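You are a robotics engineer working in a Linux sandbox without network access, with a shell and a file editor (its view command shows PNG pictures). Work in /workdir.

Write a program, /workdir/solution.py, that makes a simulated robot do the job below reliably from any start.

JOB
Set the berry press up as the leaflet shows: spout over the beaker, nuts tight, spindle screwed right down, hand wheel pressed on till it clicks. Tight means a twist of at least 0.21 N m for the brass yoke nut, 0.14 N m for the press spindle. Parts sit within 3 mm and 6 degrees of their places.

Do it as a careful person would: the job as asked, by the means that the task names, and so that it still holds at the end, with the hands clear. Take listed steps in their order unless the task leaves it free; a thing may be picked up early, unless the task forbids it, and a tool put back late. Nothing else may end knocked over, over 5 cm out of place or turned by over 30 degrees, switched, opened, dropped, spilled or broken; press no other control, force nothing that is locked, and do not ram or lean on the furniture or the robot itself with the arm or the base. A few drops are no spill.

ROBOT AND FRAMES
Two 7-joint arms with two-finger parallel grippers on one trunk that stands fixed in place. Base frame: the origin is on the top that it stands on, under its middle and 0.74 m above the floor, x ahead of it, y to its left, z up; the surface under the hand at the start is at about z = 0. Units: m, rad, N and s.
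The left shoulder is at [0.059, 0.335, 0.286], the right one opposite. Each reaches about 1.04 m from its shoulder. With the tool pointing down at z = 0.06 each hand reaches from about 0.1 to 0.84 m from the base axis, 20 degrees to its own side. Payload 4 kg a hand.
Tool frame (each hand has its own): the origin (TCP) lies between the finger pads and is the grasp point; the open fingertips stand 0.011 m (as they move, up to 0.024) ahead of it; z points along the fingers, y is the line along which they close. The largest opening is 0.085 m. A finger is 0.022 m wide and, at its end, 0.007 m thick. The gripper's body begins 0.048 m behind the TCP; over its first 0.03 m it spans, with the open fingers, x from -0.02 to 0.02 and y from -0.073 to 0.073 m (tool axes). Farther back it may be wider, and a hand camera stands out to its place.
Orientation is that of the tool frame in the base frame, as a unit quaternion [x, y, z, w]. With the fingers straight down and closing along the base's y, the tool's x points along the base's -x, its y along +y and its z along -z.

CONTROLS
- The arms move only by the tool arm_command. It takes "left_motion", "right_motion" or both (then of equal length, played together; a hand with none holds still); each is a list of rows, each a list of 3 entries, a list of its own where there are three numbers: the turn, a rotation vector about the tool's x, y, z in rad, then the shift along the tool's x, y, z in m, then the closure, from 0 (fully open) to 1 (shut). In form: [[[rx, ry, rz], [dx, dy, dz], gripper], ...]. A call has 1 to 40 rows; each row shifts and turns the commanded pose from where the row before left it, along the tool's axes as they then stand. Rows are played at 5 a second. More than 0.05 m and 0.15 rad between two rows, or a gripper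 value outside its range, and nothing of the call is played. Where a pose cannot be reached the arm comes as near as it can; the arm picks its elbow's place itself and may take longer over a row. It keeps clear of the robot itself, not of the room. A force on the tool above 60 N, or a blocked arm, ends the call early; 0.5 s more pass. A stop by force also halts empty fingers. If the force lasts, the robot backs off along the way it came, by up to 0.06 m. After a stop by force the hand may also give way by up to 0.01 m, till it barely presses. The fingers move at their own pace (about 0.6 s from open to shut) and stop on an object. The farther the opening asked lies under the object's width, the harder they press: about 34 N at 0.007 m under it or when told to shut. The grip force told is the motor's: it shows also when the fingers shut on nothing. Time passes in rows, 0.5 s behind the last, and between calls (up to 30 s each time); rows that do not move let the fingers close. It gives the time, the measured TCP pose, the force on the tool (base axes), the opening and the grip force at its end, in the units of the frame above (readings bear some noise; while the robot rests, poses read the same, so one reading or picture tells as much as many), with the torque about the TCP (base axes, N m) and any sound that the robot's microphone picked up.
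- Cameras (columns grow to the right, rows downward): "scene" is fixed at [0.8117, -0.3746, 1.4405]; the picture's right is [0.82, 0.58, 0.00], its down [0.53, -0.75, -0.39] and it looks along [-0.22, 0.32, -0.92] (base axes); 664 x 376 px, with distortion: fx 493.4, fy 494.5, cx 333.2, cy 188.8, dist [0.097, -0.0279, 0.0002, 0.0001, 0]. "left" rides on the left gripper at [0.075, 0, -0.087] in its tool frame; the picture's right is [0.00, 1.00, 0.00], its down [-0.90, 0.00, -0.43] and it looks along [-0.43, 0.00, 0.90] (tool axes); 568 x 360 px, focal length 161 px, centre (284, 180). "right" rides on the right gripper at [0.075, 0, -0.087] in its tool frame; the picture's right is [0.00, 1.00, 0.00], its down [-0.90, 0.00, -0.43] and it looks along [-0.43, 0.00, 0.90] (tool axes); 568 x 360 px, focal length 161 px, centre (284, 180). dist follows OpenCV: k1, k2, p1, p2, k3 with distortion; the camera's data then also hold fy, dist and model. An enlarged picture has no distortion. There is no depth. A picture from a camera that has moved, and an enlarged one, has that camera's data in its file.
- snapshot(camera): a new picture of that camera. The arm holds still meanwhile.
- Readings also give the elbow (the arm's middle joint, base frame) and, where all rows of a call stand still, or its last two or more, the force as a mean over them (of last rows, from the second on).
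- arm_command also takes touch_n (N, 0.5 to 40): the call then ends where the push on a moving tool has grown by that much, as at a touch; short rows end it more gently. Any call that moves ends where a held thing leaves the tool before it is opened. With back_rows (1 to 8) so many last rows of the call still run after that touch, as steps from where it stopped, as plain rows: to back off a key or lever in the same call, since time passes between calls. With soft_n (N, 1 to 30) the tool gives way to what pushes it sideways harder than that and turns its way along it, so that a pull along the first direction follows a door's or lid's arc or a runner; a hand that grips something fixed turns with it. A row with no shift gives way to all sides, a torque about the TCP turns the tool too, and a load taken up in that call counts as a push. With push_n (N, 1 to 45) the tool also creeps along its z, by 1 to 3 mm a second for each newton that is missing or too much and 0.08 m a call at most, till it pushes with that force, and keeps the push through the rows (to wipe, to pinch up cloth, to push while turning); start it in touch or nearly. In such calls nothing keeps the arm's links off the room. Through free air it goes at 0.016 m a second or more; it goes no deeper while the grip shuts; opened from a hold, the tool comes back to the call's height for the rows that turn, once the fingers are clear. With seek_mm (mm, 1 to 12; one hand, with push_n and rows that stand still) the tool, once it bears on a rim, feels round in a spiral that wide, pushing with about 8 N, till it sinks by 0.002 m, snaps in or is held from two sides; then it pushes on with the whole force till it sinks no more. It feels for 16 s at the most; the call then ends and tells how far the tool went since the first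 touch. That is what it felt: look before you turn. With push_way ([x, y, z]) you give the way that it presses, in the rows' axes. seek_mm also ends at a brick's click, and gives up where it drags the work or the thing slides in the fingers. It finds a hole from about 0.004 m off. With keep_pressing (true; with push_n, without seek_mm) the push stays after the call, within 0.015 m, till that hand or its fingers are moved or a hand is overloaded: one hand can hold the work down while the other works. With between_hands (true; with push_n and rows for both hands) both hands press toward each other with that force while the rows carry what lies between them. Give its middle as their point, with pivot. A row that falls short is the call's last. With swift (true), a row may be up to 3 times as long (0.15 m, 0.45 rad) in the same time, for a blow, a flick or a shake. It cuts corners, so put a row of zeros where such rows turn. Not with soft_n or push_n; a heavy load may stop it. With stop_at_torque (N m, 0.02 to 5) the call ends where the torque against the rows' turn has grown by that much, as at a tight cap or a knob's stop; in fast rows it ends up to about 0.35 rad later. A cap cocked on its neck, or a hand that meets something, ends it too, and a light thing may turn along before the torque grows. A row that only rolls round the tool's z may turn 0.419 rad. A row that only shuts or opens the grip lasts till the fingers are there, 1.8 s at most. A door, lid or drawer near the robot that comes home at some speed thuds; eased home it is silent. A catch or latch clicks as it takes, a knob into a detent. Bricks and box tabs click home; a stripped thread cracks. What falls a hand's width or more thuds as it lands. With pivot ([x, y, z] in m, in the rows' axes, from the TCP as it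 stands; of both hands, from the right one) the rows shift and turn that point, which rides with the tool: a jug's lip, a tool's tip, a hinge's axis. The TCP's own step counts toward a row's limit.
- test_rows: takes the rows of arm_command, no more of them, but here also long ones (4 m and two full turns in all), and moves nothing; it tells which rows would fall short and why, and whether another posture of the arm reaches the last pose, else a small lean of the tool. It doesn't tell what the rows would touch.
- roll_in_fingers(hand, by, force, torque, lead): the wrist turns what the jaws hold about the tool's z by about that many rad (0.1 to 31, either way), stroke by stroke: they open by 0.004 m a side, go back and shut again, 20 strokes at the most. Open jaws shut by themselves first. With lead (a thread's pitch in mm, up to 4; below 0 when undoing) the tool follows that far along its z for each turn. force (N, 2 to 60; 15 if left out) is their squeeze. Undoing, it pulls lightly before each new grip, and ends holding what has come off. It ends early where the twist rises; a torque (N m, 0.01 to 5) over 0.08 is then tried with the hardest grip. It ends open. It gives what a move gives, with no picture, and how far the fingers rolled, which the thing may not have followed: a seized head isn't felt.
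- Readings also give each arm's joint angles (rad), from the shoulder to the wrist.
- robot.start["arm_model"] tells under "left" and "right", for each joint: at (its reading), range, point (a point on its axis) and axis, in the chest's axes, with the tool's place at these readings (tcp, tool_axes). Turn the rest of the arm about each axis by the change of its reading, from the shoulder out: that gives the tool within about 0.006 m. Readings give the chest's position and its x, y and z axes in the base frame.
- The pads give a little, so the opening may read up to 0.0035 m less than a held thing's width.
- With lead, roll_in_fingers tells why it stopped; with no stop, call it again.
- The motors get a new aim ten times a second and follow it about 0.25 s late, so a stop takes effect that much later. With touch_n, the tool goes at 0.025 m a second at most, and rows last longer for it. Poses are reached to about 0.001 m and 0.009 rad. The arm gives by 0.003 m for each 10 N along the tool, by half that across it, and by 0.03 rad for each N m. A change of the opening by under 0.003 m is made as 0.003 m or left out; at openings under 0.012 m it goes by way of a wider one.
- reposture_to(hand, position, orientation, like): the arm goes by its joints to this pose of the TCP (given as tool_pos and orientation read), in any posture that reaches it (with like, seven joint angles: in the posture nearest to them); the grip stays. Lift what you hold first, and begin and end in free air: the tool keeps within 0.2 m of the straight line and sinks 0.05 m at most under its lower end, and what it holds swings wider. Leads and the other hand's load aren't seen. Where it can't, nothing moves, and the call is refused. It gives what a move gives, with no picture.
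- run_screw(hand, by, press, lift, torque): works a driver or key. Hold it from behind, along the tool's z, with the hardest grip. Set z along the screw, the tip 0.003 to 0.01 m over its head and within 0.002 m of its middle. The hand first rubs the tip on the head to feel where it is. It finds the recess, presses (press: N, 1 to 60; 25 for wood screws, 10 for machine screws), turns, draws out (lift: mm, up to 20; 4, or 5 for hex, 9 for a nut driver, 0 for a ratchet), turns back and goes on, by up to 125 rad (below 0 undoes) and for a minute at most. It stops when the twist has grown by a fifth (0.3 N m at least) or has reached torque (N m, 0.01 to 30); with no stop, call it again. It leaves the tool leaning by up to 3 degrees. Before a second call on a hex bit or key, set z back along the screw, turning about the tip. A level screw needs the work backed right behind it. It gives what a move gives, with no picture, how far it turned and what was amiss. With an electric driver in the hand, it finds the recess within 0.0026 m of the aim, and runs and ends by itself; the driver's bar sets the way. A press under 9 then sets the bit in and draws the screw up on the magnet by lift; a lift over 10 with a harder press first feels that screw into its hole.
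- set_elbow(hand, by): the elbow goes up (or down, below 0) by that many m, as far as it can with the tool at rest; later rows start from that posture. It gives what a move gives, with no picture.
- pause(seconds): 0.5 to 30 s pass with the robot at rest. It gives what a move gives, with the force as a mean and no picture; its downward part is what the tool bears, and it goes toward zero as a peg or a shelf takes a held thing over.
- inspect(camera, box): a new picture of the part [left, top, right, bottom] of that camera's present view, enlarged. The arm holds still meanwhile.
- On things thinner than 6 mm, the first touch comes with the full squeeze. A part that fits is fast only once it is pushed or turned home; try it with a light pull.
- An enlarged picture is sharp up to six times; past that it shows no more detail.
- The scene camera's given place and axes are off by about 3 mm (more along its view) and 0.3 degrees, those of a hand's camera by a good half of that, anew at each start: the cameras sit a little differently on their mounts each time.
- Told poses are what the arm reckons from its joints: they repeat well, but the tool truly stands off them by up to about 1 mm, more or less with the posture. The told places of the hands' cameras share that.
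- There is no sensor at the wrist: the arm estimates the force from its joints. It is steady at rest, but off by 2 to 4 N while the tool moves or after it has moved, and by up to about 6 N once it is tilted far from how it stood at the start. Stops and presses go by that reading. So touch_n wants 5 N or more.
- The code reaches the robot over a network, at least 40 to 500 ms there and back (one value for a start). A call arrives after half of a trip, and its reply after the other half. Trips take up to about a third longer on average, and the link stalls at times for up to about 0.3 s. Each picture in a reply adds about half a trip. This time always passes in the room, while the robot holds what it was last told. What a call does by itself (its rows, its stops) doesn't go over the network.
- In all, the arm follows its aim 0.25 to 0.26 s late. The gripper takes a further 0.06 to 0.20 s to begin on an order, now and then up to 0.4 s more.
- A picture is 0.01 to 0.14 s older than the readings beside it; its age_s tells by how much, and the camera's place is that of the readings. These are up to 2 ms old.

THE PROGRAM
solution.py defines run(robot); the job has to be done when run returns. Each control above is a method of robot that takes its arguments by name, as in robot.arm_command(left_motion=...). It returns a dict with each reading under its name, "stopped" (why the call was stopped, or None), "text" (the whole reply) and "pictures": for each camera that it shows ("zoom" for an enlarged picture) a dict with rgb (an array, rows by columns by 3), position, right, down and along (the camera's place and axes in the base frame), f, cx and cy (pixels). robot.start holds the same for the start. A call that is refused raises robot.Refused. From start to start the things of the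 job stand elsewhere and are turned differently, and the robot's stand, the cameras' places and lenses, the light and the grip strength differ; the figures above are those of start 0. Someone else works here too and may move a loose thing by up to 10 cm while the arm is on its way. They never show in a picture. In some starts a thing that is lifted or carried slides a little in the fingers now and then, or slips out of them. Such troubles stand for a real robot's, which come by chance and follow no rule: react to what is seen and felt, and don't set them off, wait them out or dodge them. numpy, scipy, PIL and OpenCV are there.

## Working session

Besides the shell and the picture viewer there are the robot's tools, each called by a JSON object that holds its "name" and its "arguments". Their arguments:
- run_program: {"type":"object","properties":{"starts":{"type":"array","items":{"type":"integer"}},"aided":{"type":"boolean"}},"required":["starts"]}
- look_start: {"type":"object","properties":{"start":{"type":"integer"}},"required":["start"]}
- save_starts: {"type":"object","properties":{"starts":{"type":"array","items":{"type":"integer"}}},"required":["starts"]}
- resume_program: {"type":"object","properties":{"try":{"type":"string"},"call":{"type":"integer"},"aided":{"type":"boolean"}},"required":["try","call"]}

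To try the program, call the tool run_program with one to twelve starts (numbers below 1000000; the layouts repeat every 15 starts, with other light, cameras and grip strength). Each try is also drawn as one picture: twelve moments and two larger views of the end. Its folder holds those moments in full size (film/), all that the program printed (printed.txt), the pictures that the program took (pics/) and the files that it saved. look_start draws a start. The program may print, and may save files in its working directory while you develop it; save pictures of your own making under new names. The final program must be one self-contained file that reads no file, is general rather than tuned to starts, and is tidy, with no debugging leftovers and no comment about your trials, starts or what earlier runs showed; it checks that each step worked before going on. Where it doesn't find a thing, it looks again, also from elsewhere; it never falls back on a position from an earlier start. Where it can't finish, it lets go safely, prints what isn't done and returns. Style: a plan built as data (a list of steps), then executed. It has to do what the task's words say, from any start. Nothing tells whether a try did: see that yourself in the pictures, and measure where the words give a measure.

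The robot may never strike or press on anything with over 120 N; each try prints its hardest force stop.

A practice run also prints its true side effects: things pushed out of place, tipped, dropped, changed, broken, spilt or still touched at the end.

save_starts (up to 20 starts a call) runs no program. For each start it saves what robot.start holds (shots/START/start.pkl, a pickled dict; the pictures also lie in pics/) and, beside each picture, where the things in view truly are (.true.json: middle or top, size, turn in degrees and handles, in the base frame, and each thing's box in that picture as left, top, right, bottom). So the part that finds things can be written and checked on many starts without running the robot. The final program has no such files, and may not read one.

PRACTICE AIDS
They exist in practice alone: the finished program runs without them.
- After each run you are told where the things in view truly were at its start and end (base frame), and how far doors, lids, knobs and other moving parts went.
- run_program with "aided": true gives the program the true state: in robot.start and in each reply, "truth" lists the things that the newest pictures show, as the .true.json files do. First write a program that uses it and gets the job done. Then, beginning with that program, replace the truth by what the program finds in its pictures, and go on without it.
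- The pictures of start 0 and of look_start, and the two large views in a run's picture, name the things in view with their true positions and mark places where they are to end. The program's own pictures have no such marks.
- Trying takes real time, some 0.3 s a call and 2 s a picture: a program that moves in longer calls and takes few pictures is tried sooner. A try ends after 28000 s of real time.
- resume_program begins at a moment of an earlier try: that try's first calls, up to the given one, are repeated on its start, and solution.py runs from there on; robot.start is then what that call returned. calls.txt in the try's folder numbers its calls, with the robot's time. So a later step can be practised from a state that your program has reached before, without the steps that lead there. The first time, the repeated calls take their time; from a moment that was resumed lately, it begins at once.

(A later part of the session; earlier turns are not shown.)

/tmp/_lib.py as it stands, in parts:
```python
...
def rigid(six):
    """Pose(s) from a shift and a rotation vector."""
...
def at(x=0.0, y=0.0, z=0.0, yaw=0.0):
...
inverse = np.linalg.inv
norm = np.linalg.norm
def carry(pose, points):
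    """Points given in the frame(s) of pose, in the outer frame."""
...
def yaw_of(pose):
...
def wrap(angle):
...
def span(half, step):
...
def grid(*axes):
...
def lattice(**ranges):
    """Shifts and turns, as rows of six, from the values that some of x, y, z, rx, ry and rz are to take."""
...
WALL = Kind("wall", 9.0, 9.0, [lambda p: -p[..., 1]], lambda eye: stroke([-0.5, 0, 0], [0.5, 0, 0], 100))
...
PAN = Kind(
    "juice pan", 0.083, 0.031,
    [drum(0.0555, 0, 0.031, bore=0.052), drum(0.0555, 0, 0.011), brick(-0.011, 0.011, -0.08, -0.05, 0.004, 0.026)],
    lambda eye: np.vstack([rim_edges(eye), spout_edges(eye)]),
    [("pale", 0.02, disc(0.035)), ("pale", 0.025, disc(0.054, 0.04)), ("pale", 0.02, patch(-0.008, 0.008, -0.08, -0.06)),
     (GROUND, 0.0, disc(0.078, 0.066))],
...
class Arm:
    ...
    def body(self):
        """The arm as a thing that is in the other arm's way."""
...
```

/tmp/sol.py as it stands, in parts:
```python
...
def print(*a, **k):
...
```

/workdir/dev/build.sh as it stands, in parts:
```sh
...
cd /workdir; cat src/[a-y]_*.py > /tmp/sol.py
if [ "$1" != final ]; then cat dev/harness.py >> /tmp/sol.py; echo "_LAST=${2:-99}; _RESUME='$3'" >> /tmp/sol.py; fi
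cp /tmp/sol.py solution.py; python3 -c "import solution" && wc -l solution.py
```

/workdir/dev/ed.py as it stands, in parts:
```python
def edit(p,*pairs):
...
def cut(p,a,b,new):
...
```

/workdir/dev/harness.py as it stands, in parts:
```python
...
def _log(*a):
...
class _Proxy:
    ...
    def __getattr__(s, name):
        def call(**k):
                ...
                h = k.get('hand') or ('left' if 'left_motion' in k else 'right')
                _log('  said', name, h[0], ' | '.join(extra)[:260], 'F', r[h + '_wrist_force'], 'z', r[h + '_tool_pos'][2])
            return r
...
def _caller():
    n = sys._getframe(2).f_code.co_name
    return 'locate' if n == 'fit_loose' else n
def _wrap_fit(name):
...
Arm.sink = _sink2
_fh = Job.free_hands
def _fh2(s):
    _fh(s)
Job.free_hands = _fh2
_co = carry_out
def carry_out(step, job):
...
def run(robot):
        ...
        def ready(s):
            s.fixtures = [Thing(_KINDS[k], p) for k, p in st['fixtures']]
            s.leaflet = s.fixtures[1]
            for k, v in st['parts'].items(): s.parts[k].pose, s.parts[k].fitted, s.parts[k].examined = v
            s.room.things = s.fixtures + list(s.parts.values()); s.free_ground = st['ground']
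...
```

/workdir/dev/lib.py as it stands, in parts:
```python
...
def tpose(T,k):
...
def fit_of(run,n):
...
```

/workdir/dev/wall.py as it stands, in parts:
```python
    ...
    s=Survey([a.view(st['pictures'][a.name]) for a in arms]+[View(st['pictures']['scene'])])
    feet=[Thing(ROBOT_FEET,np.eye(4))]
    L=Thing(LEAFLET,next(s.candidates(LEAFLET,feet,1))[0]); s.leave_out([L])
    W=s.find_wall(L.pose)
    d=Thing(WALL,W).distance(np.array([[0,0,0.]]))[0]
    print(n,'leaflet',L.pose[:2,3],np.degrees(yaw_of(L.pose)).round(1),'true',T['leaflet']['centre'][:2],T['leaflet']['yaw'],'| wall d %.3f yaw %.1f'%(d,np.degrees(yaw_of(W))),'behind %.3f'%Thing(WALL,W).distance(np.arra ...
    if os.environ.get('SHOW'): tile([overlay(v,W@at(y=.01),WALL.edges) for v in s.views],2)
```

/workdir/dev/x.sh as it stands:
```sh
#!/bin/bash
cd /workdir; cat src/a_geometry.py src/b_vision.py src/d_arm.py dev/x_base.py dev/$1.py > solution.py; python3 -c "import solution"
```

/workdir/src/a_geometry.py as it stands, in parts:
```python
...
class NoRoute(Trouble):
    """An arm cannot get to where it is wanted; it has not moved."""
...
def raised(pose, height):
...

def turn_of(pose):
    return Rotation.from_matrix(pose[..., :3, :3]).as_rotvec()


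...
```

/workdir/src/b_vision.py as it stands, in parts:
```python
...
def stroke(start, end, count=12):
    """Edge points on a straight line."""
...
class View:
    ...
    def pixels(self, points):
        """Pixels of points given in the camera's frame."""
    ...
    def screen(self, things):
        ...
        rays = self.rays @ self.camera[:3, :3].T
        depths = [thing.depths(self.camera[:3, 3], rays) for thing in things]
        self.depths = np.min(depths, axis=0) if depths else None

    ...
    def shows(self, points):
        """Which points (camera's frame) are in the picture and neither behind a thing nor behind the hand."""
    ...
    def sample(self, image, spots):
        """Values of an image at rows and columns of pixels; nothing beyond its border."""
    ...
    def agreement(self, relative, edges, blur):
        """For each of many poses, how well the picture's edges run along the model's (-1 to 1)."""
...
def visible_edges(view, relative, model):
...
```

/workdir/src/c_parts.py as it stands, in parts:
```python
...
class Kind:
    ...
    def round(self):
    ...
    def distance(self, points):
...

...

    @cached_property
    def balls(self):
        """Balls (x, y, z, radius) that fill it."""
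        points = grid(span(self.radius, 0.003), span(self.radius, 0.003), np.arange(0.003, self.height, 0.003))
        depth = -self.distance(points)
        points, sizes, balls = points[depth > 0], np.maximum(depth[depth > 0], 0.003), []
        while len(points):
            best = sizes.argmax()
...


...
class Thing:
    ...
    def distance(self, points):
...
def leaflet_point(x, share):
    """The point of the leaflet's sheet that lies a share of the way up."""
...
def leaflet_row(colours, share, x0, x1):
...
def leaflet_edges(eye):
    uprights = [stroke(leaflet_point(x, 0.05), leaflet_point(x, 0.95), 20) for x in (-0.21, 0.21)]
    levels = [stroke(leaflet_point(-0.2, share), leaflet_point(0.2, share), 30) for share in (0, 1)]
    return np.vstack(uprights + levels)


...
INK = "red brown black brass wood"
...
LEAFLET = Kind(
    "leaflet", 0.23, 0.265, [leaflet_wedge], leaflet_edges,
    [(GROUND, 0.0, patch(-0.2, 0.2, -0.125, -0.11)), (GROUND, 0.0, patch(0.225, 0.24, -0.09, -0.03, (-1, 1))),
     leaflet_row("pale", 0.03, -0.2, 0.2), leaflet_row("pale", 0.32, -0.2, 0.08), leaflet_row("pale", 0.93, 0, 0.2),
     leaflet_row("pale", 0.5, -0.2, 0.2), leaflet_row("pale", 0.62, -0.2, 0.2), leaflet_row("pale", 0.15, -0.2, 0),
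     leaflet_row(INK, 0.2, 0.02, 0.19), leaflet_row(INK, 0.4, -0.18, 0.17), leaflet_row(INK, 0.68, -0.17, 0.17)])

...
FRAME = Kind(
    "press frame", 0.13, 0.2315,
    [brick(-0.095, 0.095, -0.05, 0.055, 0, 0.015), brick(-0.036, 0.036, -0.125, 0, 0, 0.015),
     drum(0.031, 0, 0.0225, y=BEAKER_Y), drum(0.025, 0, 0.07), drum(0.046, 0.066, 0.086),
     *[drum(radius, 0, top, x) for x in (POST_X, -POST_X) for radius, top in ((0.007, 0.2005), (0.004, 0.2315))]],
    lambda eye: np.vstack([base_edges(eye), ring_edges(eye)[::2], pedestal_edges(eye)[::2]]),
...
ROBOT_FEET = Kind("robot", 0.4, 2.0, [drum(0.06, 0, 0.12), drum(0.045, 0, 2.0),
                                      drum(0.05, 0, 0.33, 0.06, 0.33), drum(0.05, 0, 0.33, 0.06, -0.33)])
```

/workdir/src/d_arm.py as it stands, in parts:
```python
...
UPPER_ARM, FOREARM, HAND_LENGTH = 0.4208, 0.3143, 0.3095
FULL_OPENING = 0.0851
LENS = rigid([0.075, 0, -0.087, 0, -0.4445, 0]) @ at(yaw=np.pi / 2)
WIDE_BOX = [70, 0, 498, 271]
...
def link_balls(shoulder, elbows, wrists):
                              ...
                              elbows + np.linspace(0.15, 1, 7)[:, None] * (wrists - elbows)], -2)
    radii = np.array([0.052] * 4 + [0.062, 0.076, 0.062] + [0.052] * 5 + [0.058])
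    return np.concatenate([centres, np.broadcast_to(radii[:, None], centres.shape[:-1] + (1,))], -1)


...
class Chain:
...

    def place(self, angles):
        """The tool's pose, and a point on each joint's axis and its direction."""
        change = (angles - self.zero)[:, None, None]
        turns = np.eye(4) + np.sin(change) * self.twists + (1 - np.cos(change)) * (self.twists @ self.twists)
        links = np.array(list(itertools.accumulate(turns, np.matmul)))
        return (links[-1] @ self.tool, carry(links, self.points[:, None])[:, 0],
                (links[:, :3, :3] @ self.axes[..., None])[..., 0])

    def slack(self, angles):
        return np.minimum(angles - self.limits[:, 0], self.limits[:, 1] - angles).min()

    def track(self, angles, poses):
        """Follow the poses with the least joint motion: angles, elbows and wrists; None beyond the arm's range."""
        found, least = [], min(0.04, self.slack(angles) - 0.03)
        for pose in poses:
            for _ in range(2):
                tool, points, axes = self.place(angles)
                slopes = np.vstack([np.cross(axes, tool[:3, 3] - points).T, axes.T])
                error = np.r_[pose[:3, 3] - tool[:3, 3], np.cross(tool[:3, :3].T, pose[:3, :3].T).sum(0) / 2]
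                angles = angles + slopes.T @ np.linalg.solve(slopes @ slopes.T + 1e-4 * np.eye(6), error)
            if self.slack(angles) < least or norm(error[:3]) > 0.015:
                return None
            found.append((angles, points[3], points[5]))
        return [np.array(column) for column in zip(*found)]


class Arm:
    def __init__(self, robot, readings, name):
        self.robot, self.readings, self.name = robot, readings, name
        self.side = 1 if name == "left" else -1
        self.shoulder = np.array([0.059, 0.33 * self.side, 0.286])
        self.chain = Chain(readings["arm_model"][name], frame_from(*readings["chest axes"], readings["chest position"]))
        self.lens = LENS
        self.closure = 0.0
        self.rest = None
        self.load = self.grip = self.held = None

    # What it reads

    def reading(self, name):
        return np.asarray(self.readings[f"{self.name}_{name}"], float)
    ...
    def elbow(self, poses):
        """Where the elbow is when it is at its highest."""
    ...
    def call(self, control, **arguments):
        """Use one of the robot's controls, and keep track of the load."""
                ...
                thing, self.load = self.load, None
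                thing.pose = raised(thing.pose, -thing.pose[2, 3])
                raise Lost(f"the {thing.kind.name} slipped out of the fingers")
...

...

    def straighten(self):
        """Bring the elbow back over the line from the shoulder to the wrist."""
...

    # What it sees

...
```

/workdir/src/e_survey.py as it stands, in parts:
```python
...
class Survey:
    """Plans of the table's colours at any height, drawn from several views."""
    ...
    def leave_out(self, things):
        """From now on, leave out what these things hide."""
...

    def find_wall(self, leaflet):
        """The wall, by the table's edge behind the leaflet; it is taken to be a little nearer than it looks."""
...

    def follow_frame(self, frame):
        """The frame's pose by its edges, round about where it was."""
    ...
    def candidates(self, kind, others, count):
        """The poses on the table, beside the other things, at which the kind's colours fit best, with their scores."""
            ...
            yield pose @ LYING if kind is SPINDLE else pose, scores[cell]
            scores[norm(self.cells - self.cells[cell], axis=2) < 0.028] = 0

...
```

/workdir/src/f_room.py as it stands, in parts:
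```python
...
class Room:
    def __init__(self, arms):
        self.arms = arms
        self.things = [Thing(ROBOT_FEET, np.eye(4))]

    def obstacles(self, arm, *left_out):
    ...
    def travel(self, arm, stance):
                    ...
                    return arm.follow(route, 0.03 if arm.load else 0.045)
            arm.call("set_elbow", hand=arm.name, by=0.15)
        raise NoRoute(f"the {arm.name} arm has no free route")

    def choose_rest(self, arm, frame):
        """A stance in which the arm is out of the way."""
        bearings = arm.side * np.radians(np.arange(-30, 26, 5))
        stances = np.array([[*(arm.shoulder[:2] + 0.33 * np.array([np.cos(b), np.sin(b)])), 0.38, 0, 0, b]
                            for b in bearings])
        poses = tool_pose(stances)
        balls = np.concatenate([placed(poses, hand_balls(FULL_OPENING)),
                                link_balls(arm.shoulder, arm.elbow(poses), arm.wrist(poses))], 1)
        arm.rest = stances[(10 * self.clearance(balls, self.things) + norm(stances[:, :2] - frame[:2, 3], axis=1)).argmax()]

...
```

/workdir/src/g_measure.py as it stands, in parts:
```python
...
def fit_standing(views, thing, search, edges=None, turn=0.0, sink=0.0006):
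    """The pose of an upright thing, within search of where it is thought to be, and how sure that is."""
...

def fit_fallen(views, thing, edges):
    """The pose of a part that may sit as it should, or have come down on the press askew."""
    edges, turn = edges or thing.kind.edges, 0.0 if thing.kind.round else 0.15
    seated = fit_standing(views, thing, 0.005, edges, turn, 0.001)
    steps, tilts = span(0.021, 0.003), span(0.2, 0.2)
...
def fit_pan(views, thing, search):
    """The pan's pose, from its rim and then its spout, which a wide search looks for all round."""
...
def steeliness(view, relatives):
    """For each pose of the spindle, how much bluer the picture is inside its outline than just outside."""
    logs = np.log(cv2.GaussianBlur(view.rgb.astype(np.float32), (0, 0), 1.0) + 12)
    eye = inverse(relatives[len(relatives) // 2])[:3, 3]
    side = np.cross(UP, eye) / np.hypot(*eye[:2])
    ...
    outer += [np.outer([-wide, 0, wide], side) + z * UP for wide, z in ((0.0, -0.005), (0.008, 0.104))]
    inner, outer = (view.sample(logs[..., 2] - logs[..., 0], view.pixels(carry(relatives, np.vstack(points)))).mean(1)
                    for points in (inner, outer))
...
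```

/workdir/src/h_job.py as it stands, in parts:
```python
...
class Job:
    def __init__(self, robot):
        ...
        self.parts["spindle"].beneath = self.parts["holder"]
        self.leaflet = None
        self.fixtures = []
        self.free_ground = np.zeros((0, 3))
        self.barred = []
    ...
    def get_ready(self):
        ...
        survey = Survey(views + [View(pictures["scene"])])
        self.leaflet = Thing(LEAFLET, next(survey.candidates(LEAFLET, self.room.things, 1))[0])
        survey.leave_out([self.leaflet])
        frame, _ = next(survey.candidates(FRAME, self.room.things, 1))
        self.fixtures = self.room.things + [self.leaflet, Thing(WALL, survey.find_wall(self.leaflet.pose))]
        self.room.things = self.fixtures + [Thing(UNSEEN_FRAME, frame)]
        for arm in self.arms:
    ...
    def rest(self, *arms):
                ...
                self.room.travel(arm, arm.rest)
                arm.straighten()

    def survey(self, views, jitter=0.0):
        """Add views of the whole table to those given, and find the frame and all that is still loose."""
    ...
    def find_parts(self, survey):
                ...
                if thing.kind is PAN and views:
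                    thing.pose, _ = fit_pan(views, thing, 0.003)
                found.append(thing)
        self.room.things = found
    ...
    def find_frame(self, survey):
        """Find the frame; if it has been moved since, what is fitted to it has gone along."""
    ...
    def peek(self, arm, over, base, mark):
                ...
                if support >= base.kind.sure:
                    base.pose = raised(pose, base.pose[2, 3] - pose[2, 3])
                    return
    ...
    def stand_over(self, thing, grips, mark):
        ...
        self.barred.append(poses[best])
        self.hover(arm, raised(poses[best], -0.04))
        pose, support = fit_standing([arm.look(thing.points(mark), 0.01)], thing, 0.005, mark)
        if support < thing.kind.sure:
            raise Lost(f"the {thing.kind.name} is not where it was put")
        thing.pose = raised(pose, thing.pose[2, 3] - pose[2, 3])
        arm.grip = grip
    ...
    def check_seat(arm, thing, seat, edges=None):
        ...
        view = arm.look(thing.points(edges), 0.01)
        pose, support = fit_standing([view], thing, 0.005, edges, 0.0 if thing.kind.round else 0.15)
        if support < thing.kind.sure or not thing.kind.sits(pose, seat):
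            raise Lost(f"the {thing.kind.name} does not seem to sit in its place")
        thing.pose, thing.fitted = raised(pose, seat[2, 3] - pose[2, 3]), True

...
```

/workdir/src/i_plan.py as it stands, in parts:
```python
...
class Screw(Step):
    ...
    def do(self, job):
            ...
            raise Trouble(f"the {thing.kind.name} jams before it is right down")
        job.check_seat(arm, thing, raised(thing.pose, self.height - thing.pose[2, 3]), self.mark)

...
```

```bash
cd /workdir && cat dev/ed.py; cat > /tmp/e.py <<'E'
exec(open('/workdir/dev/ed.py').read())
edit('src/c_parts.py',
('''    uprights = [stroke(leaflet_point(x, 0.05), leaflet_point(x, 0.95), 20) for x in (-0.21, 0.21)]
    levels = [stroke(leaflet_point(-0.2, share), leaflet_point(0.2, share), 30) for share in (0, 1)]
''','''    uprights = [stroke(leaflet_point(x, 0.05), leaflet_point(x, 0.9), 20) for x in (-0.21, -0.1, 0, 0.1, 0.21)]
    levels = [stroke(leaflet_point(-0.2, up), leaflet_point(0.2, up), 24) for up in (0.015, 0.335, 0.62, 1)]
'''),
('''     leaflet_row("pale", 0.03, -0.2, 0.2), leaflet_row("pale", 0.32, -0.2, 0.08), leaflet_row("pale", 0.93, 0, 0.2),
     leaflet_row("pale", 0.5, -0.2, 0.2), leaflet_row("pale", 0.62, -0.2, 0.2), leaflet_row("pale", 0.15, -0.2, 0),
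     leaflet_row(INK, 0.2, 0.02, 0.19), leaflet_row(INK, 0.4, -0.18, 0.17), leaflet_row(INK, 0.68, -0.17, 0.17)])''',
'''     leaflet_row("pale", 0.04, -0.2, 0.1), leaflet_row("pale", 0.33, -0.2, 0.08), leaflet_row("pale", 0.6, -0.2, 0.2),
     leaflet_row("pale", 0.18, -0.13, -0.08), leaflet_row(INK, 0.21, 0.12, 0.18), leaflet_row(INK, 0.2, 0.03, 0.05)])'''))
edit('src/b_vision.py',
('''    @cached_property
    def grain(self):''','''    @cached_property
    def blueness(self):
        logs = np.log(cv2.GaussianBlur(self.rgb.astype(np.float32), (0, 0), 1.0) + 12)
        return logs[..., 2] - logs[..., 0]

    @cached_property
    def grain(self):'''),
('''        depths = [thing.depths(self.camera[:3, 3], rays) for thing in things]
''','''        eye = self.camera[:3, 3]
        depths = [thing.depths(eye, rays) for thing in things if thing.distance(eye) > 0.01]
'''))
edit('src/g_measure.py',
('''    logs = np.log(cv2.GaussianBlur(view.rgb.astype(np.float32), (0, 0), 1.0) + 12)
''',''),
('view.sample(logs[..., 2] - logs[..., 0], ','view.sample(view.blueness, '))
cut('src/e_survey.py','    def find_wall','    def follow_frame','''    def find_leaflet(self):
        """The leaflet's pose, by its colours and the lines that are printed on it."""
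        moves = rigid(lattice(x=span(0.03, 0.005), y=span(0.02, 0.005), rz=span(0.1, 0.025)))
        found = []
        for pose, _ in self.candidates(LEAFLET, [], 12):
            scores = np.zeros(len(moves))
            for view in self.views:
                relative = inverse(view.camera) @ pose
                edges = visible_edges(view, relative, leaflet_edges)
                if len(edges):
                    scores += len(edges) * view.agreement(relative @ moves, edges, 0.002)
            found.append((scores.max(), pose @ moves[scores.argmax()]))
        return max(found, key=lambda pair: pair[0])[1]

    def find_wall(self, leaflet):
        """The wall, by where the table's colour ends behind the leaflet; it is taken to be a little nearer."""
        poses = leaflet @ rigid(lattice(y=np.arange(0.11, 0.17, 0.002), rz=span(0.14, 0.005)))
        line = grid(span(0.5, 0.02), [0], [0])
        scores = np.zeros(len(poses))
        for view in self.views:
            relatives = inverse(view.camera) @ poses
            seen = line[view.shows(carry(inverse(view.camera) @ leaflet, line + [0, 0.14, 0]))]
            for away in (0.008, 0.02) if len(seen) else ():
                table, wall = (view.sample(view.blueness, view.pixels(carry(relatives, seen + step)))
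                               for step in ([0, -away, 0], [0, 0, away]))
                scores += np.clip(wall - table, -0.3, 0.3).sum(1)
        return poses[scores.argmax()] @ at(y=-0.005)

''')
edit('src/e_survey.py',('axis=2) < 0.028] = 0','axis=2) < max(0.028, kind.radius / 5)] = 0'))
edit('dev/wall.py',("    feet=[Thing(ROBOT_FEET,np.eye(4))]\n    L=Thing(LEAFLET,next(s.candidates(LEAFLET,feet,1))[0]); s.leave_out([L])","    B=[a.body() for a in arms]; s.leave_out(B)\n    L=Thing(LEAFLET,s.find_leaflet()); s.leave_out([L]+B); fr,_=next(s.candidates(FRAME,[],1))"),
("print(n,'leaflet',L.pose[:2,3],np.degrees(yaw_of(L.pose)).round(1),'true',T['leaflet']['centre'][:2],T['leaflet']['yaw'],","print(n,'leaflet err',((L.pose[:2,3]-T['leaflet']['centre'][:2])*1000).round(),np.degrees(wrap(yaw_of(L.pose)-np.radians(T['leaflet']['yaw']))).round(1),'fr %.0f'%(1000*norm(fr[:2,3]-tpose(T,'frame')[:2,3])),"),("W@at(y=.01)","W@at(y=.005)"))
E
python3 /tmp/e.py; time (python3 dev/wall.py 0 1 2 3 4 5 6 7 8 9 10 11 12 13 14 > /tmp/a.txt 2>&1 &  SHOW=1 python3 dev/wall.py 58 59 60 61 62 64 65 66 67 68 69 63 > /tmp/b.txt 2>&1; wait); cat /tmp/a.txt /tmp/b.txt
```

```text
def edit(p,*pairs):
    s=open(p).read()
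    for a,b in pairs:
        assert s.count(a)==1,(p,a,s.count(a))
        s=s.replace(a,b)
    open(p,'w').write(s)
def cut(p,a,b,new):
    s=open(p).read(); i=s.index(a); j=s.index(b,i) if b else len(s); open(p,'w').write(s[:i]+new+s[j:])
0 leaflet err [-2. -3.] 0.0 fr 5 | wall d 0.430 yaw 0.3 behind 0.114
1 leaflet err [ 1. -4.] 0.0 fr 4 | wall d 0.436 yaw 0.6 behind 0.133
2 leaflet err [0. 1.] 0.4 fr 5 | wall d 0.492 yaw -176.0 behind 0.158
3 leaflet err [-1.  6.] -0.4 fr 4 | wall d 0.436 yaw -179.4 behind 0.109
4 leaflet err [-1.  3.] -0.6 fr 5 | wall d 0.785 yaw -90.0 behind 0.116
5 leaflet err [-1. -3.] 0.9 fr 5 | wall d 0.447 yaw -0.3 behind 0.134
6 leaflet err [ 3. -4.] 0.0 fr 1 | wall d 0.434 yaw -0.3 behind 0.115
7 leaflet err [-1.  0.] -0.1 fr 5 | wall d 0.434 yaw 0.3 behind 0.137
8 leaflet err [4. 3.] -0.1 fr 7 | wall d 0.437 yaw 179.7 behind 0.144
9 leaflet err [ 1. -1.] 0.4 fr 2 | wall d 0.794 yaw -88.9 behind 0.132
10 leaflet err [ 1. -4.] -1.0 fr 7 | wall d 0.423 yaw 0.3 behind 0.129
11 leaflet err [-1.  5.] 0.0 fr 6 | wall d 0.436 yaw -179.4 behind 0.110
12 leaflet err [ 0. -0.] 1.0 fr 2 | wall d 0.589 yaw -45.0 behind 0.131
13 leaflet err [ 1. -4.] 1.4 fr 2 | wall d 0.433 yaw 0.3 behind 0.119
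14 leaflet err [-1.  3.] -0.2 fr 4 | wall d 0.429 yaw 178.8 behind 0.132
58 leaflet err [1. 1.] 0.0 fr 2 | wall d 0.438 yaw 0.0 behind 0.122
59 leaflet err [-2. -2.] -1.6 fr 4 | wall d 0.445 yaw 179.7 behind 0.141
60 leaflet err [-1. -3.] 0.0 fr 4 | wall d 0.436 yaw -0.3 behind 0.114
61 leaflet err [ 1. -4.] 0.0 fr 4 | wall d 0.430 yaw 0.6 behind 0.127
62 leaflet err [-1.  0.] 0.4 fr 1 | wall d 0.440 yaw 179.7 behind 0.143
64 leaflet err [1. 4.] -0.6 fr 5 | wall d 0.785 yaw -89.7 behind 0.116
65 leaflet err [-2. -3.] 0.9 fr 3 | wall d 0.456 yaw -1.7 behind 0.131
66 leaflet err [-1.  1.] 1.4 fr 5 | wall d 0.439 yaw 0.3 behind 0.126
67 leaflet err [-1. -5.] -0.1 fr 30 | wall d 0.431 yaw -0.6 behind 0.126
68 leaflet err [-4.  4.] -0.1 fr 7 | wall d 0.432 yaw -179.5 behind 0.132
69 leaflet err [ 1. -1.] -1.0 fr 2 | wall d 0.784 yaw -89.7 behind 0.120
63 leaflet err [3. 1.] -0.4 fr 2 | wall d 0.430 yaw 179.1 behind 0.118
real	1m2.488s
user	1m50.694s
sys	0m0.757s
```

```bash
cd /workdir && SHOW=1 python3 dev/wall.py 2; (python3 dev/wall.py 15 16 17 18 19 20 21 22 23 24 25 26 27 28 29 94 99 > /tmp/a.txt 2>&1 &  python3 dev/wall.py $(seq 70 87) > /tmp/b.txt 2>&1; wait); cat /tmp/a.txt /tmp/b.txt
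```

```text
2 leaflet err [0. 1.] 0.4 fr 5 | wall d 0.492 yaw -176.0 behind 0.158
15 leaflet err [ 2. -4.] 0.0 fr 4 | wall d 0.438 yaw 0.0 behind 0.119
16 leaflet err [ 1. -4.] 0.0 fr 4 | wall d 0.436 yaw -0.3 behind 0.125
17 leaflet err [0. 5.] 0.4 fr 5 | wall d 0.437 yaw -179.4 behind 0.132
18 leaflet err [-1.  1.] -0.4 fr 2 | wall d 0.435 yaw 180.0 behind 0.114
19 leaflet err [-1.  0.] 0.9 fr 7 | wall d 0.788 yaw -89.7 behind 0.120
20 leaflet err [-2. -3.] -0.6 fr 5 | wall d 0.439 yaw -0.0 behind 0.128
21 leaflet err [3. 0.] 0.0 fr 5 | wall d 0.434 yaw 0.3 behind 0.121
22 leaflet err [ 9. -4.] -0.1 fr 4 | wall d 0.433 yaw -0.0 behind 0.133
23 leaflet err [-0.  3.] -0.1 fr 7 | wall d 0.443 yaw -179.8 behind 0.145
24 leaflet err [-4.  0.] 0.4 fr 2 | wall d 0.783 yaw -90.0 behind 0.119
25 leaflet err [ 1. -4.] -1.0 fr 2 | wall d 0.442 yaw -0.9 behind 0.139
26 leaflet err [4. 5.] 0.0 fr 6 | wall d 0.436 yaw -179.4 behind 0.110
27 leaflet err [ 0. -4.] -0.4 fr 2 | wall d 0.584 yaw -45.0 behind 0.126
28 leaflet err [1. 1.] 0.0 fr 2 | wall d 0.434 yaw 0.0 behind 0.118
29 leaflet err [1. 3.] 0.1 fr 4 | wall d 0.436 yaw -179.4 behind 0.124
94 leaflet err [-5. -1.] -0.6 fr 2 | wall d 0.783 yaw -90.0 behind 0.114
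99 leaflet err [1. 0.] 0.4 fr 2 | wall d 0.788 yaw -90.0 behind 0.124
70 leaflet err [ 1. -4.] 0.4 fr 7 | wall d 0.435 yaw -0.3 behind 0.137
71 leaflet err [-1.  1.] 0.0 fr 6 | wall d 0.431 yaw 178.9 behind 0.120
72 leaflet err [-3. -8.] -0.4 fr 4 | wall d 0.586 yaw -46.1 behind 0.119
73 leaflet err [0. 1.] 1.4 fr 3 | wall d 0.438 yaw 0.3 behind 0.124
74 leaflet err [-3. -9.] 1.6 fr 4 | wall d 0.445 yaw -179.7 behind 0.136
75 leaflet err [-2. -3.] 0.0 fr 1 | wall d 0.438 yaw -0.6 behind 0.114
76 leaflet err [1. 0.] 0.0 fr 9 | wall d 0.438 yaw 0.3 behind 0.133
77 leaflet err [-1.  4.] 1.9 fr 5 | wall d 0.436 yaw -179.4 behind 0.131
78 leaflet err [-1.  1.] -0.4 fr 2 | wall d 0.436 yaw 179.7 behind 0.118
79 leaflet err [-5.  3.] -0.6 fr 2 | wall d 0.785 yaw -90.0 behind 0.116
80 leaflet err [-1. -3.] 0.9 fr 3 | wall d 0.437 yaw -0.3 behind 0.124
81 leaflet err [3. 0.] 0.0 fr 4 | wall d 0.437 yaw 0.0 behind 0.121
82 leaflet err [-2. -2.] -0.1 fr 1 | wall d 0.433 yaw -0.0 behind 0.133
83 leaflet err [-0.  4.] -0.1 fr 3 | wall d 0.436 yaw -179.8 behind 0.138
84 leaflet err [1. 0.] 0.4 fr 2 | wall d 0.784 yaw -89.7 behind 0.120
85 leaflet err [ 1. -4.] 0.4 fr 7 | wall d 0.431 yaw -0.0 behind 0.135
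86 leaflet err [-1.  1.] 0.0 fr 6 | wall d 0.438 yaw 179.7 behind 0.120
87 leaflet err [-4. -0.] -0.4 fr 6 | wall d 0.586 yaw -44.7 behind 0.130
```

View /tmp/m.png

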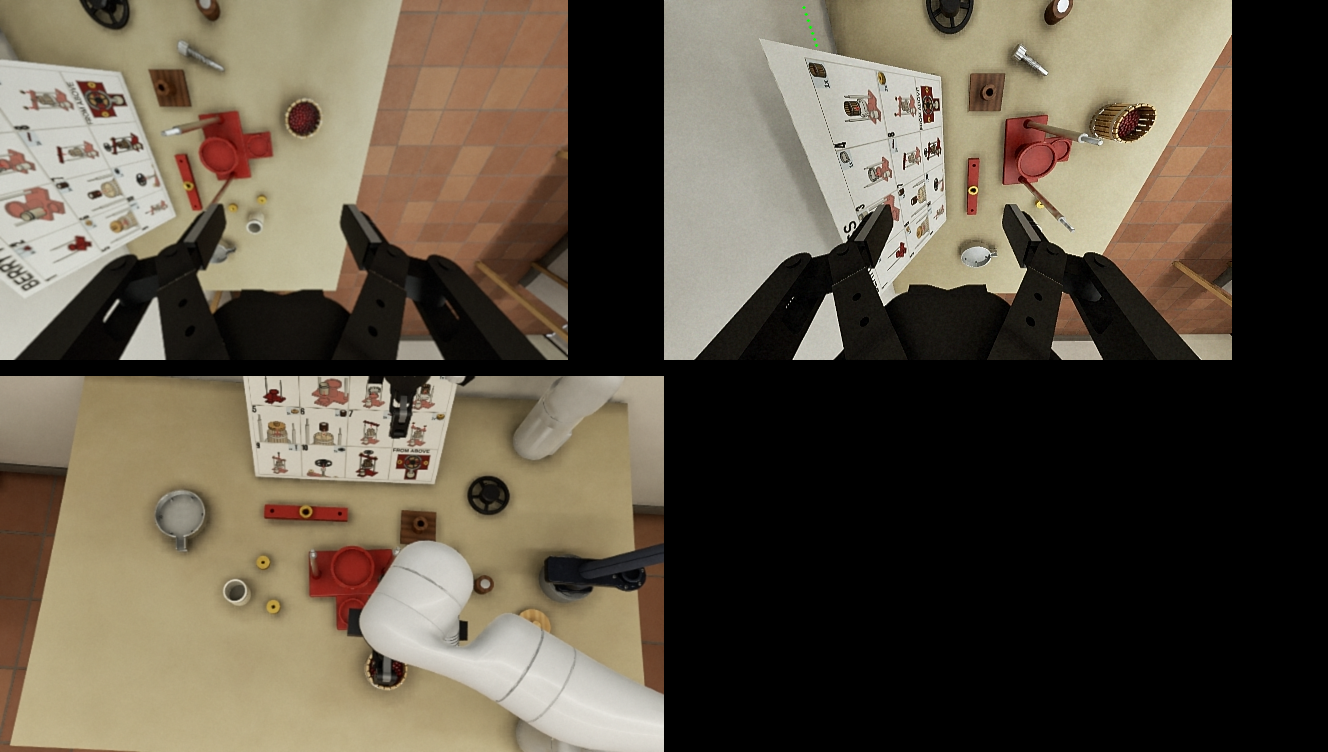

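```bash
cd /workdir && cat > /tmp/e.py <<'E'
exec(open('/workdir/dev/ed.py').read())
cut('src/e_survey.py','    def find_wall','    def follow_frame','''    def find_wall(self, leaflet):
        """The wall, by where the table's colour ends behind the leaflet; it is taken to be a little nearer."""
        moves = lattice(y=np.arange(0.11, 0.17, 0.002), rz=span(0.14, 0.005))
        poses, line = leaflet @ rigid(moves), grid(span(0.5, 0.02), [0], [0])
        scores = -0.2 * abs(moves[:, 5]) - 2.0 * abs(moves[:, 1] - 0.125)
        for view, away in itertools.product(self.views, (0.008, 0.02)):
            sides = [carry(inverse(view.camera) @ poses, line + step) for step in ([0, -away, 0], [0, 0, away])]
            table, wall = (view.sample(view.blueness, view.pixels(points)) for points in sides)
            scores += (np.clip(wall - table, -0.3, 0.3) * view.shows(sides[0]) * view.shows(sides[1])).sum(1)
        return poses[scores.argmax()] @ at(y=-0.005)

''')
E
python3 /tmp/e.py; time (python3 dev/wall.py 2 65 63 0 1 3 4 5 6 7 8 9 10 > /tmp/a.txt 2>&1 &  python3 dev/wall.py 11 12 13 14 58 59 60 61 62 64 66 67 74 > /tmp/b.txt 2>&1; wait); cat /tmp/a.txt /tmp/b.txt | cut -d'|' -f2 | tr '\n' ';'
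cat > /tmp/t.py <<'E'
exec(open('/workdir/dev/lib.py').read())
import time
for p in sorted(glob.glob('/workdir/runs/025*/state0.pkl')):
    st=pickle.load(open(p,'rb')); L=[q for k,q in st['fixtures'] if k=='LEAFLET'][0]
    f=fit_of(p.split('/')[-2],3); s=Survey.__new__(Survey); s.views=f['views']; s.leave_out([Thing(LEAFLET,L)]); t=time.time()
    W=s.find_wall(L); print(p[-18:-11],'%.3f %.1f  t %.1f'%(Thing(WALL,W).distance(np.zeros((1,3)))[0],np.degrees(yaw_of(W)),time.time()-t),end='; ')
E
python3 /tmp/t.py
```

```text
 wall d 0.427 yaw -179.4 behind 0.122; wall d 0.425 yaw 0.6 behind 0.118; wall d 0.428 yaw 179.1 behind 0.116; wall d 0.433 yaw 0.0 behind 0.114; wall d 0.420 yaw 0.3 behind 0.115; wall d 0.436 yaw -179.4 behind 0.109; wall d 0.785 yaw -90.3 behind 0.116; wall d 0.447 yaw -0.3 behind 0.134; wall d 0.434 yaw -0.3 behind 0.115; wall d 0.431 yaw 0.6 behind 0.137; wall d 0.437 yaw 179.7 behind 0.144; wall d 0.796 yaw -88.3 behind 0.134; wall d 0.423 yaw 0.3 behind 0.129; wall d 0.436 yaw -179.4 behind 0.110; wall d 0.589 yaw -45.0 behind 0.131; wall d 0.433 yaw 0.3 behind 0.119; wall d 0.429 yaw 178.8 behind 0.132; wall d 0.434 yaw 0.3 behind 0.120; wall d 0.441 yaw 179.4 behind 0.139; wall d 0.436 yaw -0.3 behind 0.114; wall d 0.430 yaw 0.6 behind 0.127; wall d 0.439 yaw 180.0 behind 0.139; wall d 0.788 yaw -89.1 behind 0.120; wall d 0.439 yaw 0.3 behind 0.126; wall d 0.429 yaw -0.6 behind 0.124; wall d 0.443 yaw -179.7 behind 0.134;start58 0.437 0.0  t 2.1; start59 0.435 179.7  t 2.1; start60 0.431 0.0  t 2.1; start61 0.428 0.6  t 2.1; start62 0.439 -179.7  t 2.0; start63 0.436 179.7  t 2.1; start65 0.429 0.3  t 2.1; start66 0.437 0.0  t 2.1; start67 0.429 0.0  t 2.2; start68 0.431 179.9  t 2.1; start69 0.789 -90.0  t 1.4; 
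real	1m0.319s
user	1m58.958s
sys	0m0.555s
```

```bash
cd /workdir && cat > /tmp/e.py <<'E'
exec(open('/workdir/dev/ed.py').read())
cut('src/d_arm.py','    def place(self, angles):','class Arm:','''    def place(self, angles):
        """The tool's pose, a point on each joint's axis, and how the tool moves with each joint."""
        change = (angles - self.zero)[:, None, None]
        turns = np.eye(4) + np.sin(change) * self.twists + (1 - np.cos(change)) * (self.twists @ self.twists)
        links = np.array(list(itertools.accumulate(turns, np.matmul)))
        tool, points = links[-1] @ self.tool, carry(links, self.points[:, None])[:, 0]
        axes = (links[:, :3, :3] @ self.axes[..., None])[..., 0]
        return tool, points, np.vstack([np.cross(axes, tool[:3, 3] - points).T, axes.T])

    def slack(self, angles):
        return np.minimum(angles - self.limits[:, 0], self.limits[:, 1] - angles).min()

    def track(self, angles, poses):
        """Follow the poses with the least joint motion: angles, elbows and wrists; None beyond the arm's range."""
        found, least = [], min(0.04, self.slack(angles) - 0.03)
        for pose in poses:
            for _ in range(2):
                tool, points, slopes = self.place(angles)
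                error = np.r_[pose[:3, 3] - tool[:3, 3], np.cross(tool[:3, :3].T, pose[:3, :3].T).sum(0) / 2]
                angles = angles + slopes.T @ np.linalg.solve(slopes @ slopes.T + 1e-4 * np.eye(6), error)
            if self.slack(angles) < least or norm(error[:3]) > 0.015:
                return None
            found.append((angles, points[3], points[5]))
        return [np.array(column) for column in zip(*found)]

    def swings(self, angles):
        """The angles and the elbow's place as the elbow swings to either side with the tool at rest."""
        pose, points, _ = self.place(angles)
        yield angles, points[3]
        for side, now in ((1, angles), (-1, angles)):
            for _ in range(16):
                slopes = self.place(now)[2]
                free = np.linalg.svd(slopes)[2][-1]
                tracked = self.track(now + 0.08 * side * free * np.sign(np.linalg.det([*slopes, free])), [pose])
                if tracked is None:
                    break
                now = tracked[0][0]
                yield now, tracked[1][0]


''')
cut('src/d_arm.py','    def straighten','    # What it sees','''    def reposture(self, angles):
        self.call("reposture_to", hand=self.name, position=self.reading("tool_pos").tolist(),
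                  orientation=self.reading("orientation").tolist(), like=angles.tolist())

''')
edit('src/f_room.py',
('''        for _ in range(2):
            routes = self.routes''','''        for need in (0.03, np.inf):
            self.tuck_elbow(arm, need)
            routes = self.routes'''),
('''            arm.call("set_elbow", hand=arm.name, by=0.15)
        raise NoRoute(f"the {arm.name} arm has no free route")
''','''        raise NoRoute(f"the {arm.name} arm has no free route")

    def tuck_elbow(self, arm, need=np.inf):
        """If the elbow has less room than it needs, bring it up and lean it away from what is near."""
        postures, elbows = (np.array(column) for column in zip(*arm.chain.swings(arm.angles)))
        gaps = np.min([thing.distance(elbows) for thing in self.obstacles(arm)], axis=0) - ELBOW
        costs = norm(elbows - arm.elbow(arm.pose), axis=1) + 0.5 * np.exp(-gaps / 0.04)
        costs += [np.exp(-arm.chain.slack(angles) / 0.05) for angles in postures]
        if gaps[0] < need and costs.min() < costs[0] - 0.03:
            arm.reposture(postures[costs.argmin()])
'''))
edit('src/d_arm.py',('[0.062, 0.076, 0.062]','[0.062, ELBOW, 0.062]'),('FULL_OPENING = 0.0851\n','ELBOW = 0.076\nFULL_OPENING = 0.0851\n'))
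edit('src/h_job.py',
('                arm.straighten()\n','                self.room.tuck_elbow(arm)\n'),
('''        self.leaflet = Thing(LEAFLET, next(survey.candidates(LEAFLET, self.room.things, 1))[0])
        survey.leave_out([self.leaflet])
        frame, _ = next(survey.candidates(FRAME, self.room.things, 1))
        self.fixtures = self.room.things + [self.leaflet, Thing(WALL, survey.find_wall(self.leaflet.pose))]
''','''        bodies = [arm.body() for arm in self.arms]
        survey.leave_out(bodies)
        self.leaflet.pose = survey.find_leaflet()
        survey.leave_out(bodies + [self.leaflet])
        self.wall.pose = survey.find_wall(self.leaflet.pose)
        frame, _ = next(survey.candidates(FRAME, self.fixtures, 1))
'''),
('''        self.leaflet = None
        self.fixtures = []
''','''        self.leaflet, self.wall = Thing(LEAFLET, np.eye(4)), Thing(WALL, np.eye(4))
        self.fixtures = [Thing(ROBOT_FEET, np.eye(4)), self.leaflet, self.wall]
'''),
('''        survey.leave_out([self.leaflet])
        self.find_frame(survey)
''','''        survey.leave_out([self.leaflet])
        self.wall.pose = survey.find_wall(self.leaflet.pose)
        self.find_frame(survey)
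'''),
('''                    thing.pose, _ = fit_pan(views, thing, 0.003)
''','''                    thing.pose = level(fit_pan(views, thing, 0.003)[0], 0.0)
'''),
('''        self.hover(arm, raised(poses[best], -0.04))
''','''        self.hover(arm, raised(poses[best], -0.04))
        self.room.tuck_elbow(arm, 0.08)
'''),
('base.pose = raised(pose, base.pose[2, 3] - pose[2, 3])','base.pose = level(pose, base.pose[2, 3])'),
('thing.pose = raised(pose, thing.pose[2, 3] - pose[2, 3])','thing.pose = level(pose, thing.pose[2, 3])'),
('raised(pose, seat[2, 3] - pose[2, 3]), True','level(pose, seat[2, 3]), True'),
('''        pose, support = fit_standing([view], thing, 0.005, edges, 0.0 if thing.kind.round else 0.15)
''','''        pose, support = fit_seated([view], thing, edges)
'''))
edit('src/f_room.py',('self.things = [Thing(ROBOT_FEET, np.eye(4))]','self.things = []'))
edit('src/a_geometry.py',('''def turn_of(pose):''','''def level(pose, height):
    """The pose, brought up or down to a height."""
    return raised(pose, height - pose[2, 3])


def turn_of(pose):'''))
edit('src/d_arm.py',('thing.pose = raised(thing.pose, -thing.pose[2, 3])','thing.pose = level(thing.pose, 0.0)'))
edit('src/i_plan.py',('raised(thing.pose, self.height - thing.pose[2, 3]), self.mark','level(thing.pose, self.height), self.mark'))
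edit('src/g_measure.py',('''def fit_fallen(views''','''def fit_seated(views, thing, edges):
    """The pose of a part that has been set on its seat."""
    if thing.kind is PAN:
        return fit_pan(views, thing, 0.004)
    return fit_standing(views, thing, 0.005, edges, 0.0 if thing.kind.round else 0.15)


def fit_fallen(views'''),
('    seated = fit_standing(views, thing, 0.005, edges, turn, 0.001)','    seated = fit_seated(views, thing, edges)'))
edit('dev/harness.py',("            s.leaflet = s.fixtures[1]\n","            s.leaflet, s.wall = s.fixtures[1:]\n"),
("return 'locate' if n == 'fit_loose' else n","return {'fit_loose': 'locate', 'fit_seated': 'check_seat'}.get(n, n)"),
("_fh = Job.free_hands\ndef _fh2(s):\n    _fh(s)\nJob.free_hands = _fh2\n","""_rp = Arm.reposture
def _rp2(s, angles):
    e, t, p = s.reading('elbow'), s.readings['t'], s.pose; _rp(s, angles)
    _log(f"  tuck {s.name} {e} -> {s.reading('elbow')} off {abs(s.angles - angles).max():.2f} tool {1000 * norm(s.pose - p):.1f} in {s.readings['t'] - t:.1f}s")
Arm.reposture = _rp2
"""),
("'z', r[h + '_tool_pos'][2])","'z', r[h + '_tool_pos'][2], *(['elb', r[h + '_elbow']] if name == 'roll_in_fingers' else []))"))
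E
python3 /tmp/e.py; cat dev/plan_test.py
```

```text
exec(open('/workdir/dev/lib.py').read())
import time
NAMES={'first nut':'nut','second nut':'nut2'}
def set_arm(a,stance):
    P=tool_pose(stance); q=np.array([-a.bearing(P),.2,0,1.6,0,1.35,-a.side*a.twist(stance)])
    P0=a.chain.place(q)[0]; q=a.chain.track(q,tool_pose(between([a.stance(P0),stance,stance])))[0][-1]
    a.readings.update({a.name+'_tool_pos':P[:3,3],a.name+'_orientation':Rotation.from_matrix(P[:3,:3]).as_quat(),a.name+'_joint angles':q})
def mock(n,rng=None):
    class R: start=start_of(n); Refused=KeyError
    j=Job(R); T=truth_of(n%15); L=tpose(T,'leaflet')
    wall=at(*L[:2,3],0,round(yaw_of(L)/(np.pi/4))*np.pi/4)@at(y=.125)
    j.room.things+=[Thing(LEAFLET,L),Thing(WALL,wall)]; j.fixtures=list(j.room.things)
    for k,K in PARTS.items():
        P=tpose(T,NAMES.get(k,k))
        if K is SPINDLE:
            t=T['spindle']; P=at(*t['centre'],np.radians(t['yaw']+90))@pitched(np.radians(min(t['tilt'],180-t['tilt'])))@at(z=-.048)@at(yaw=np.pi)
        j.parts[k]=Thing(K,P)
    j.room.things+=list(j.parts.values())
    g=grid(np.arange(0.2, 0.8, 0.03), span(0.54, 0.03), [0]); d=carry(inverse(wall),g)[:,1]; j.free_ground=g[(d<-.08)&(d>-.7)]
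    for a in j.arms: j.room.choose_rest(a,j.parts['frame'].pose); set_arm(a,a.rest)
    return j
def desc(w,t): 
    g=w.arm.stance(w.grasp(t)); s=w.arm.stance(w.goal@w.grip.pose)
    return f"{w.arm.name[0].upper()}{np.degrees(norm(g[3:5])):.0f}/{np.degrees(norm(s[3:5])):.0f}({w.cost:.1f})"
def test(j,tag):
    t0=time.time(); out=f'{tag:>2} '
    for st in PLAN:
        t=j.parts[st.part]
        if not isinstance(st,Put): continue
        out+=st.part[:3]+':'
        for _ in range(3):
            p=Planner(j.room,t); w=p.direct(st.seat(j),st.drop+.012,[])
            if w: out+=desc(w,t)+' '; break
            w=p.aside(st.seat(j),j.free_spots(t),[])
            if not w: out+='FAIL!!! '; break
            out+=desc(w,t)+'>'; t.pose=w.goal
        t.pose=st.seat(j); t.fitted=True
        if t.kind is SPINDLE: t.pose=raised(t.pose,-.012)
    print(out,f'{time.time()-t0:.0f}s',flush=True)
if __name__=='__main__':
    for n in map(int,sys.argv[1:]): test(mock(n),n)
def from_state(run,i):
    st=pickle.load(open(f'/workdir/runs/{run}/state{i}.pkl','rb')); n=int(run.split('start')[1])
    class R: start=dict(start_of(n%15),**st['start']); Refused=KeyError
    j=Job(R); j.fixtures=[Thing(KINDS[k],p) for k,p in st['fixtures']]; j.parts={k:Thing(PARTS[k],*v) for k,v in st['parts'].items()}; j.parts['spindle'].beneath=j.parts['holder']
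    j.room.things=j.fixtures+list(j.parts.values()); j.free_ground=st['ground']
    for a,v in zip(j.arms,st['arms']): a.lens,a.rest,a.closure=v; set_arm(a,a.rest)
    return j
```

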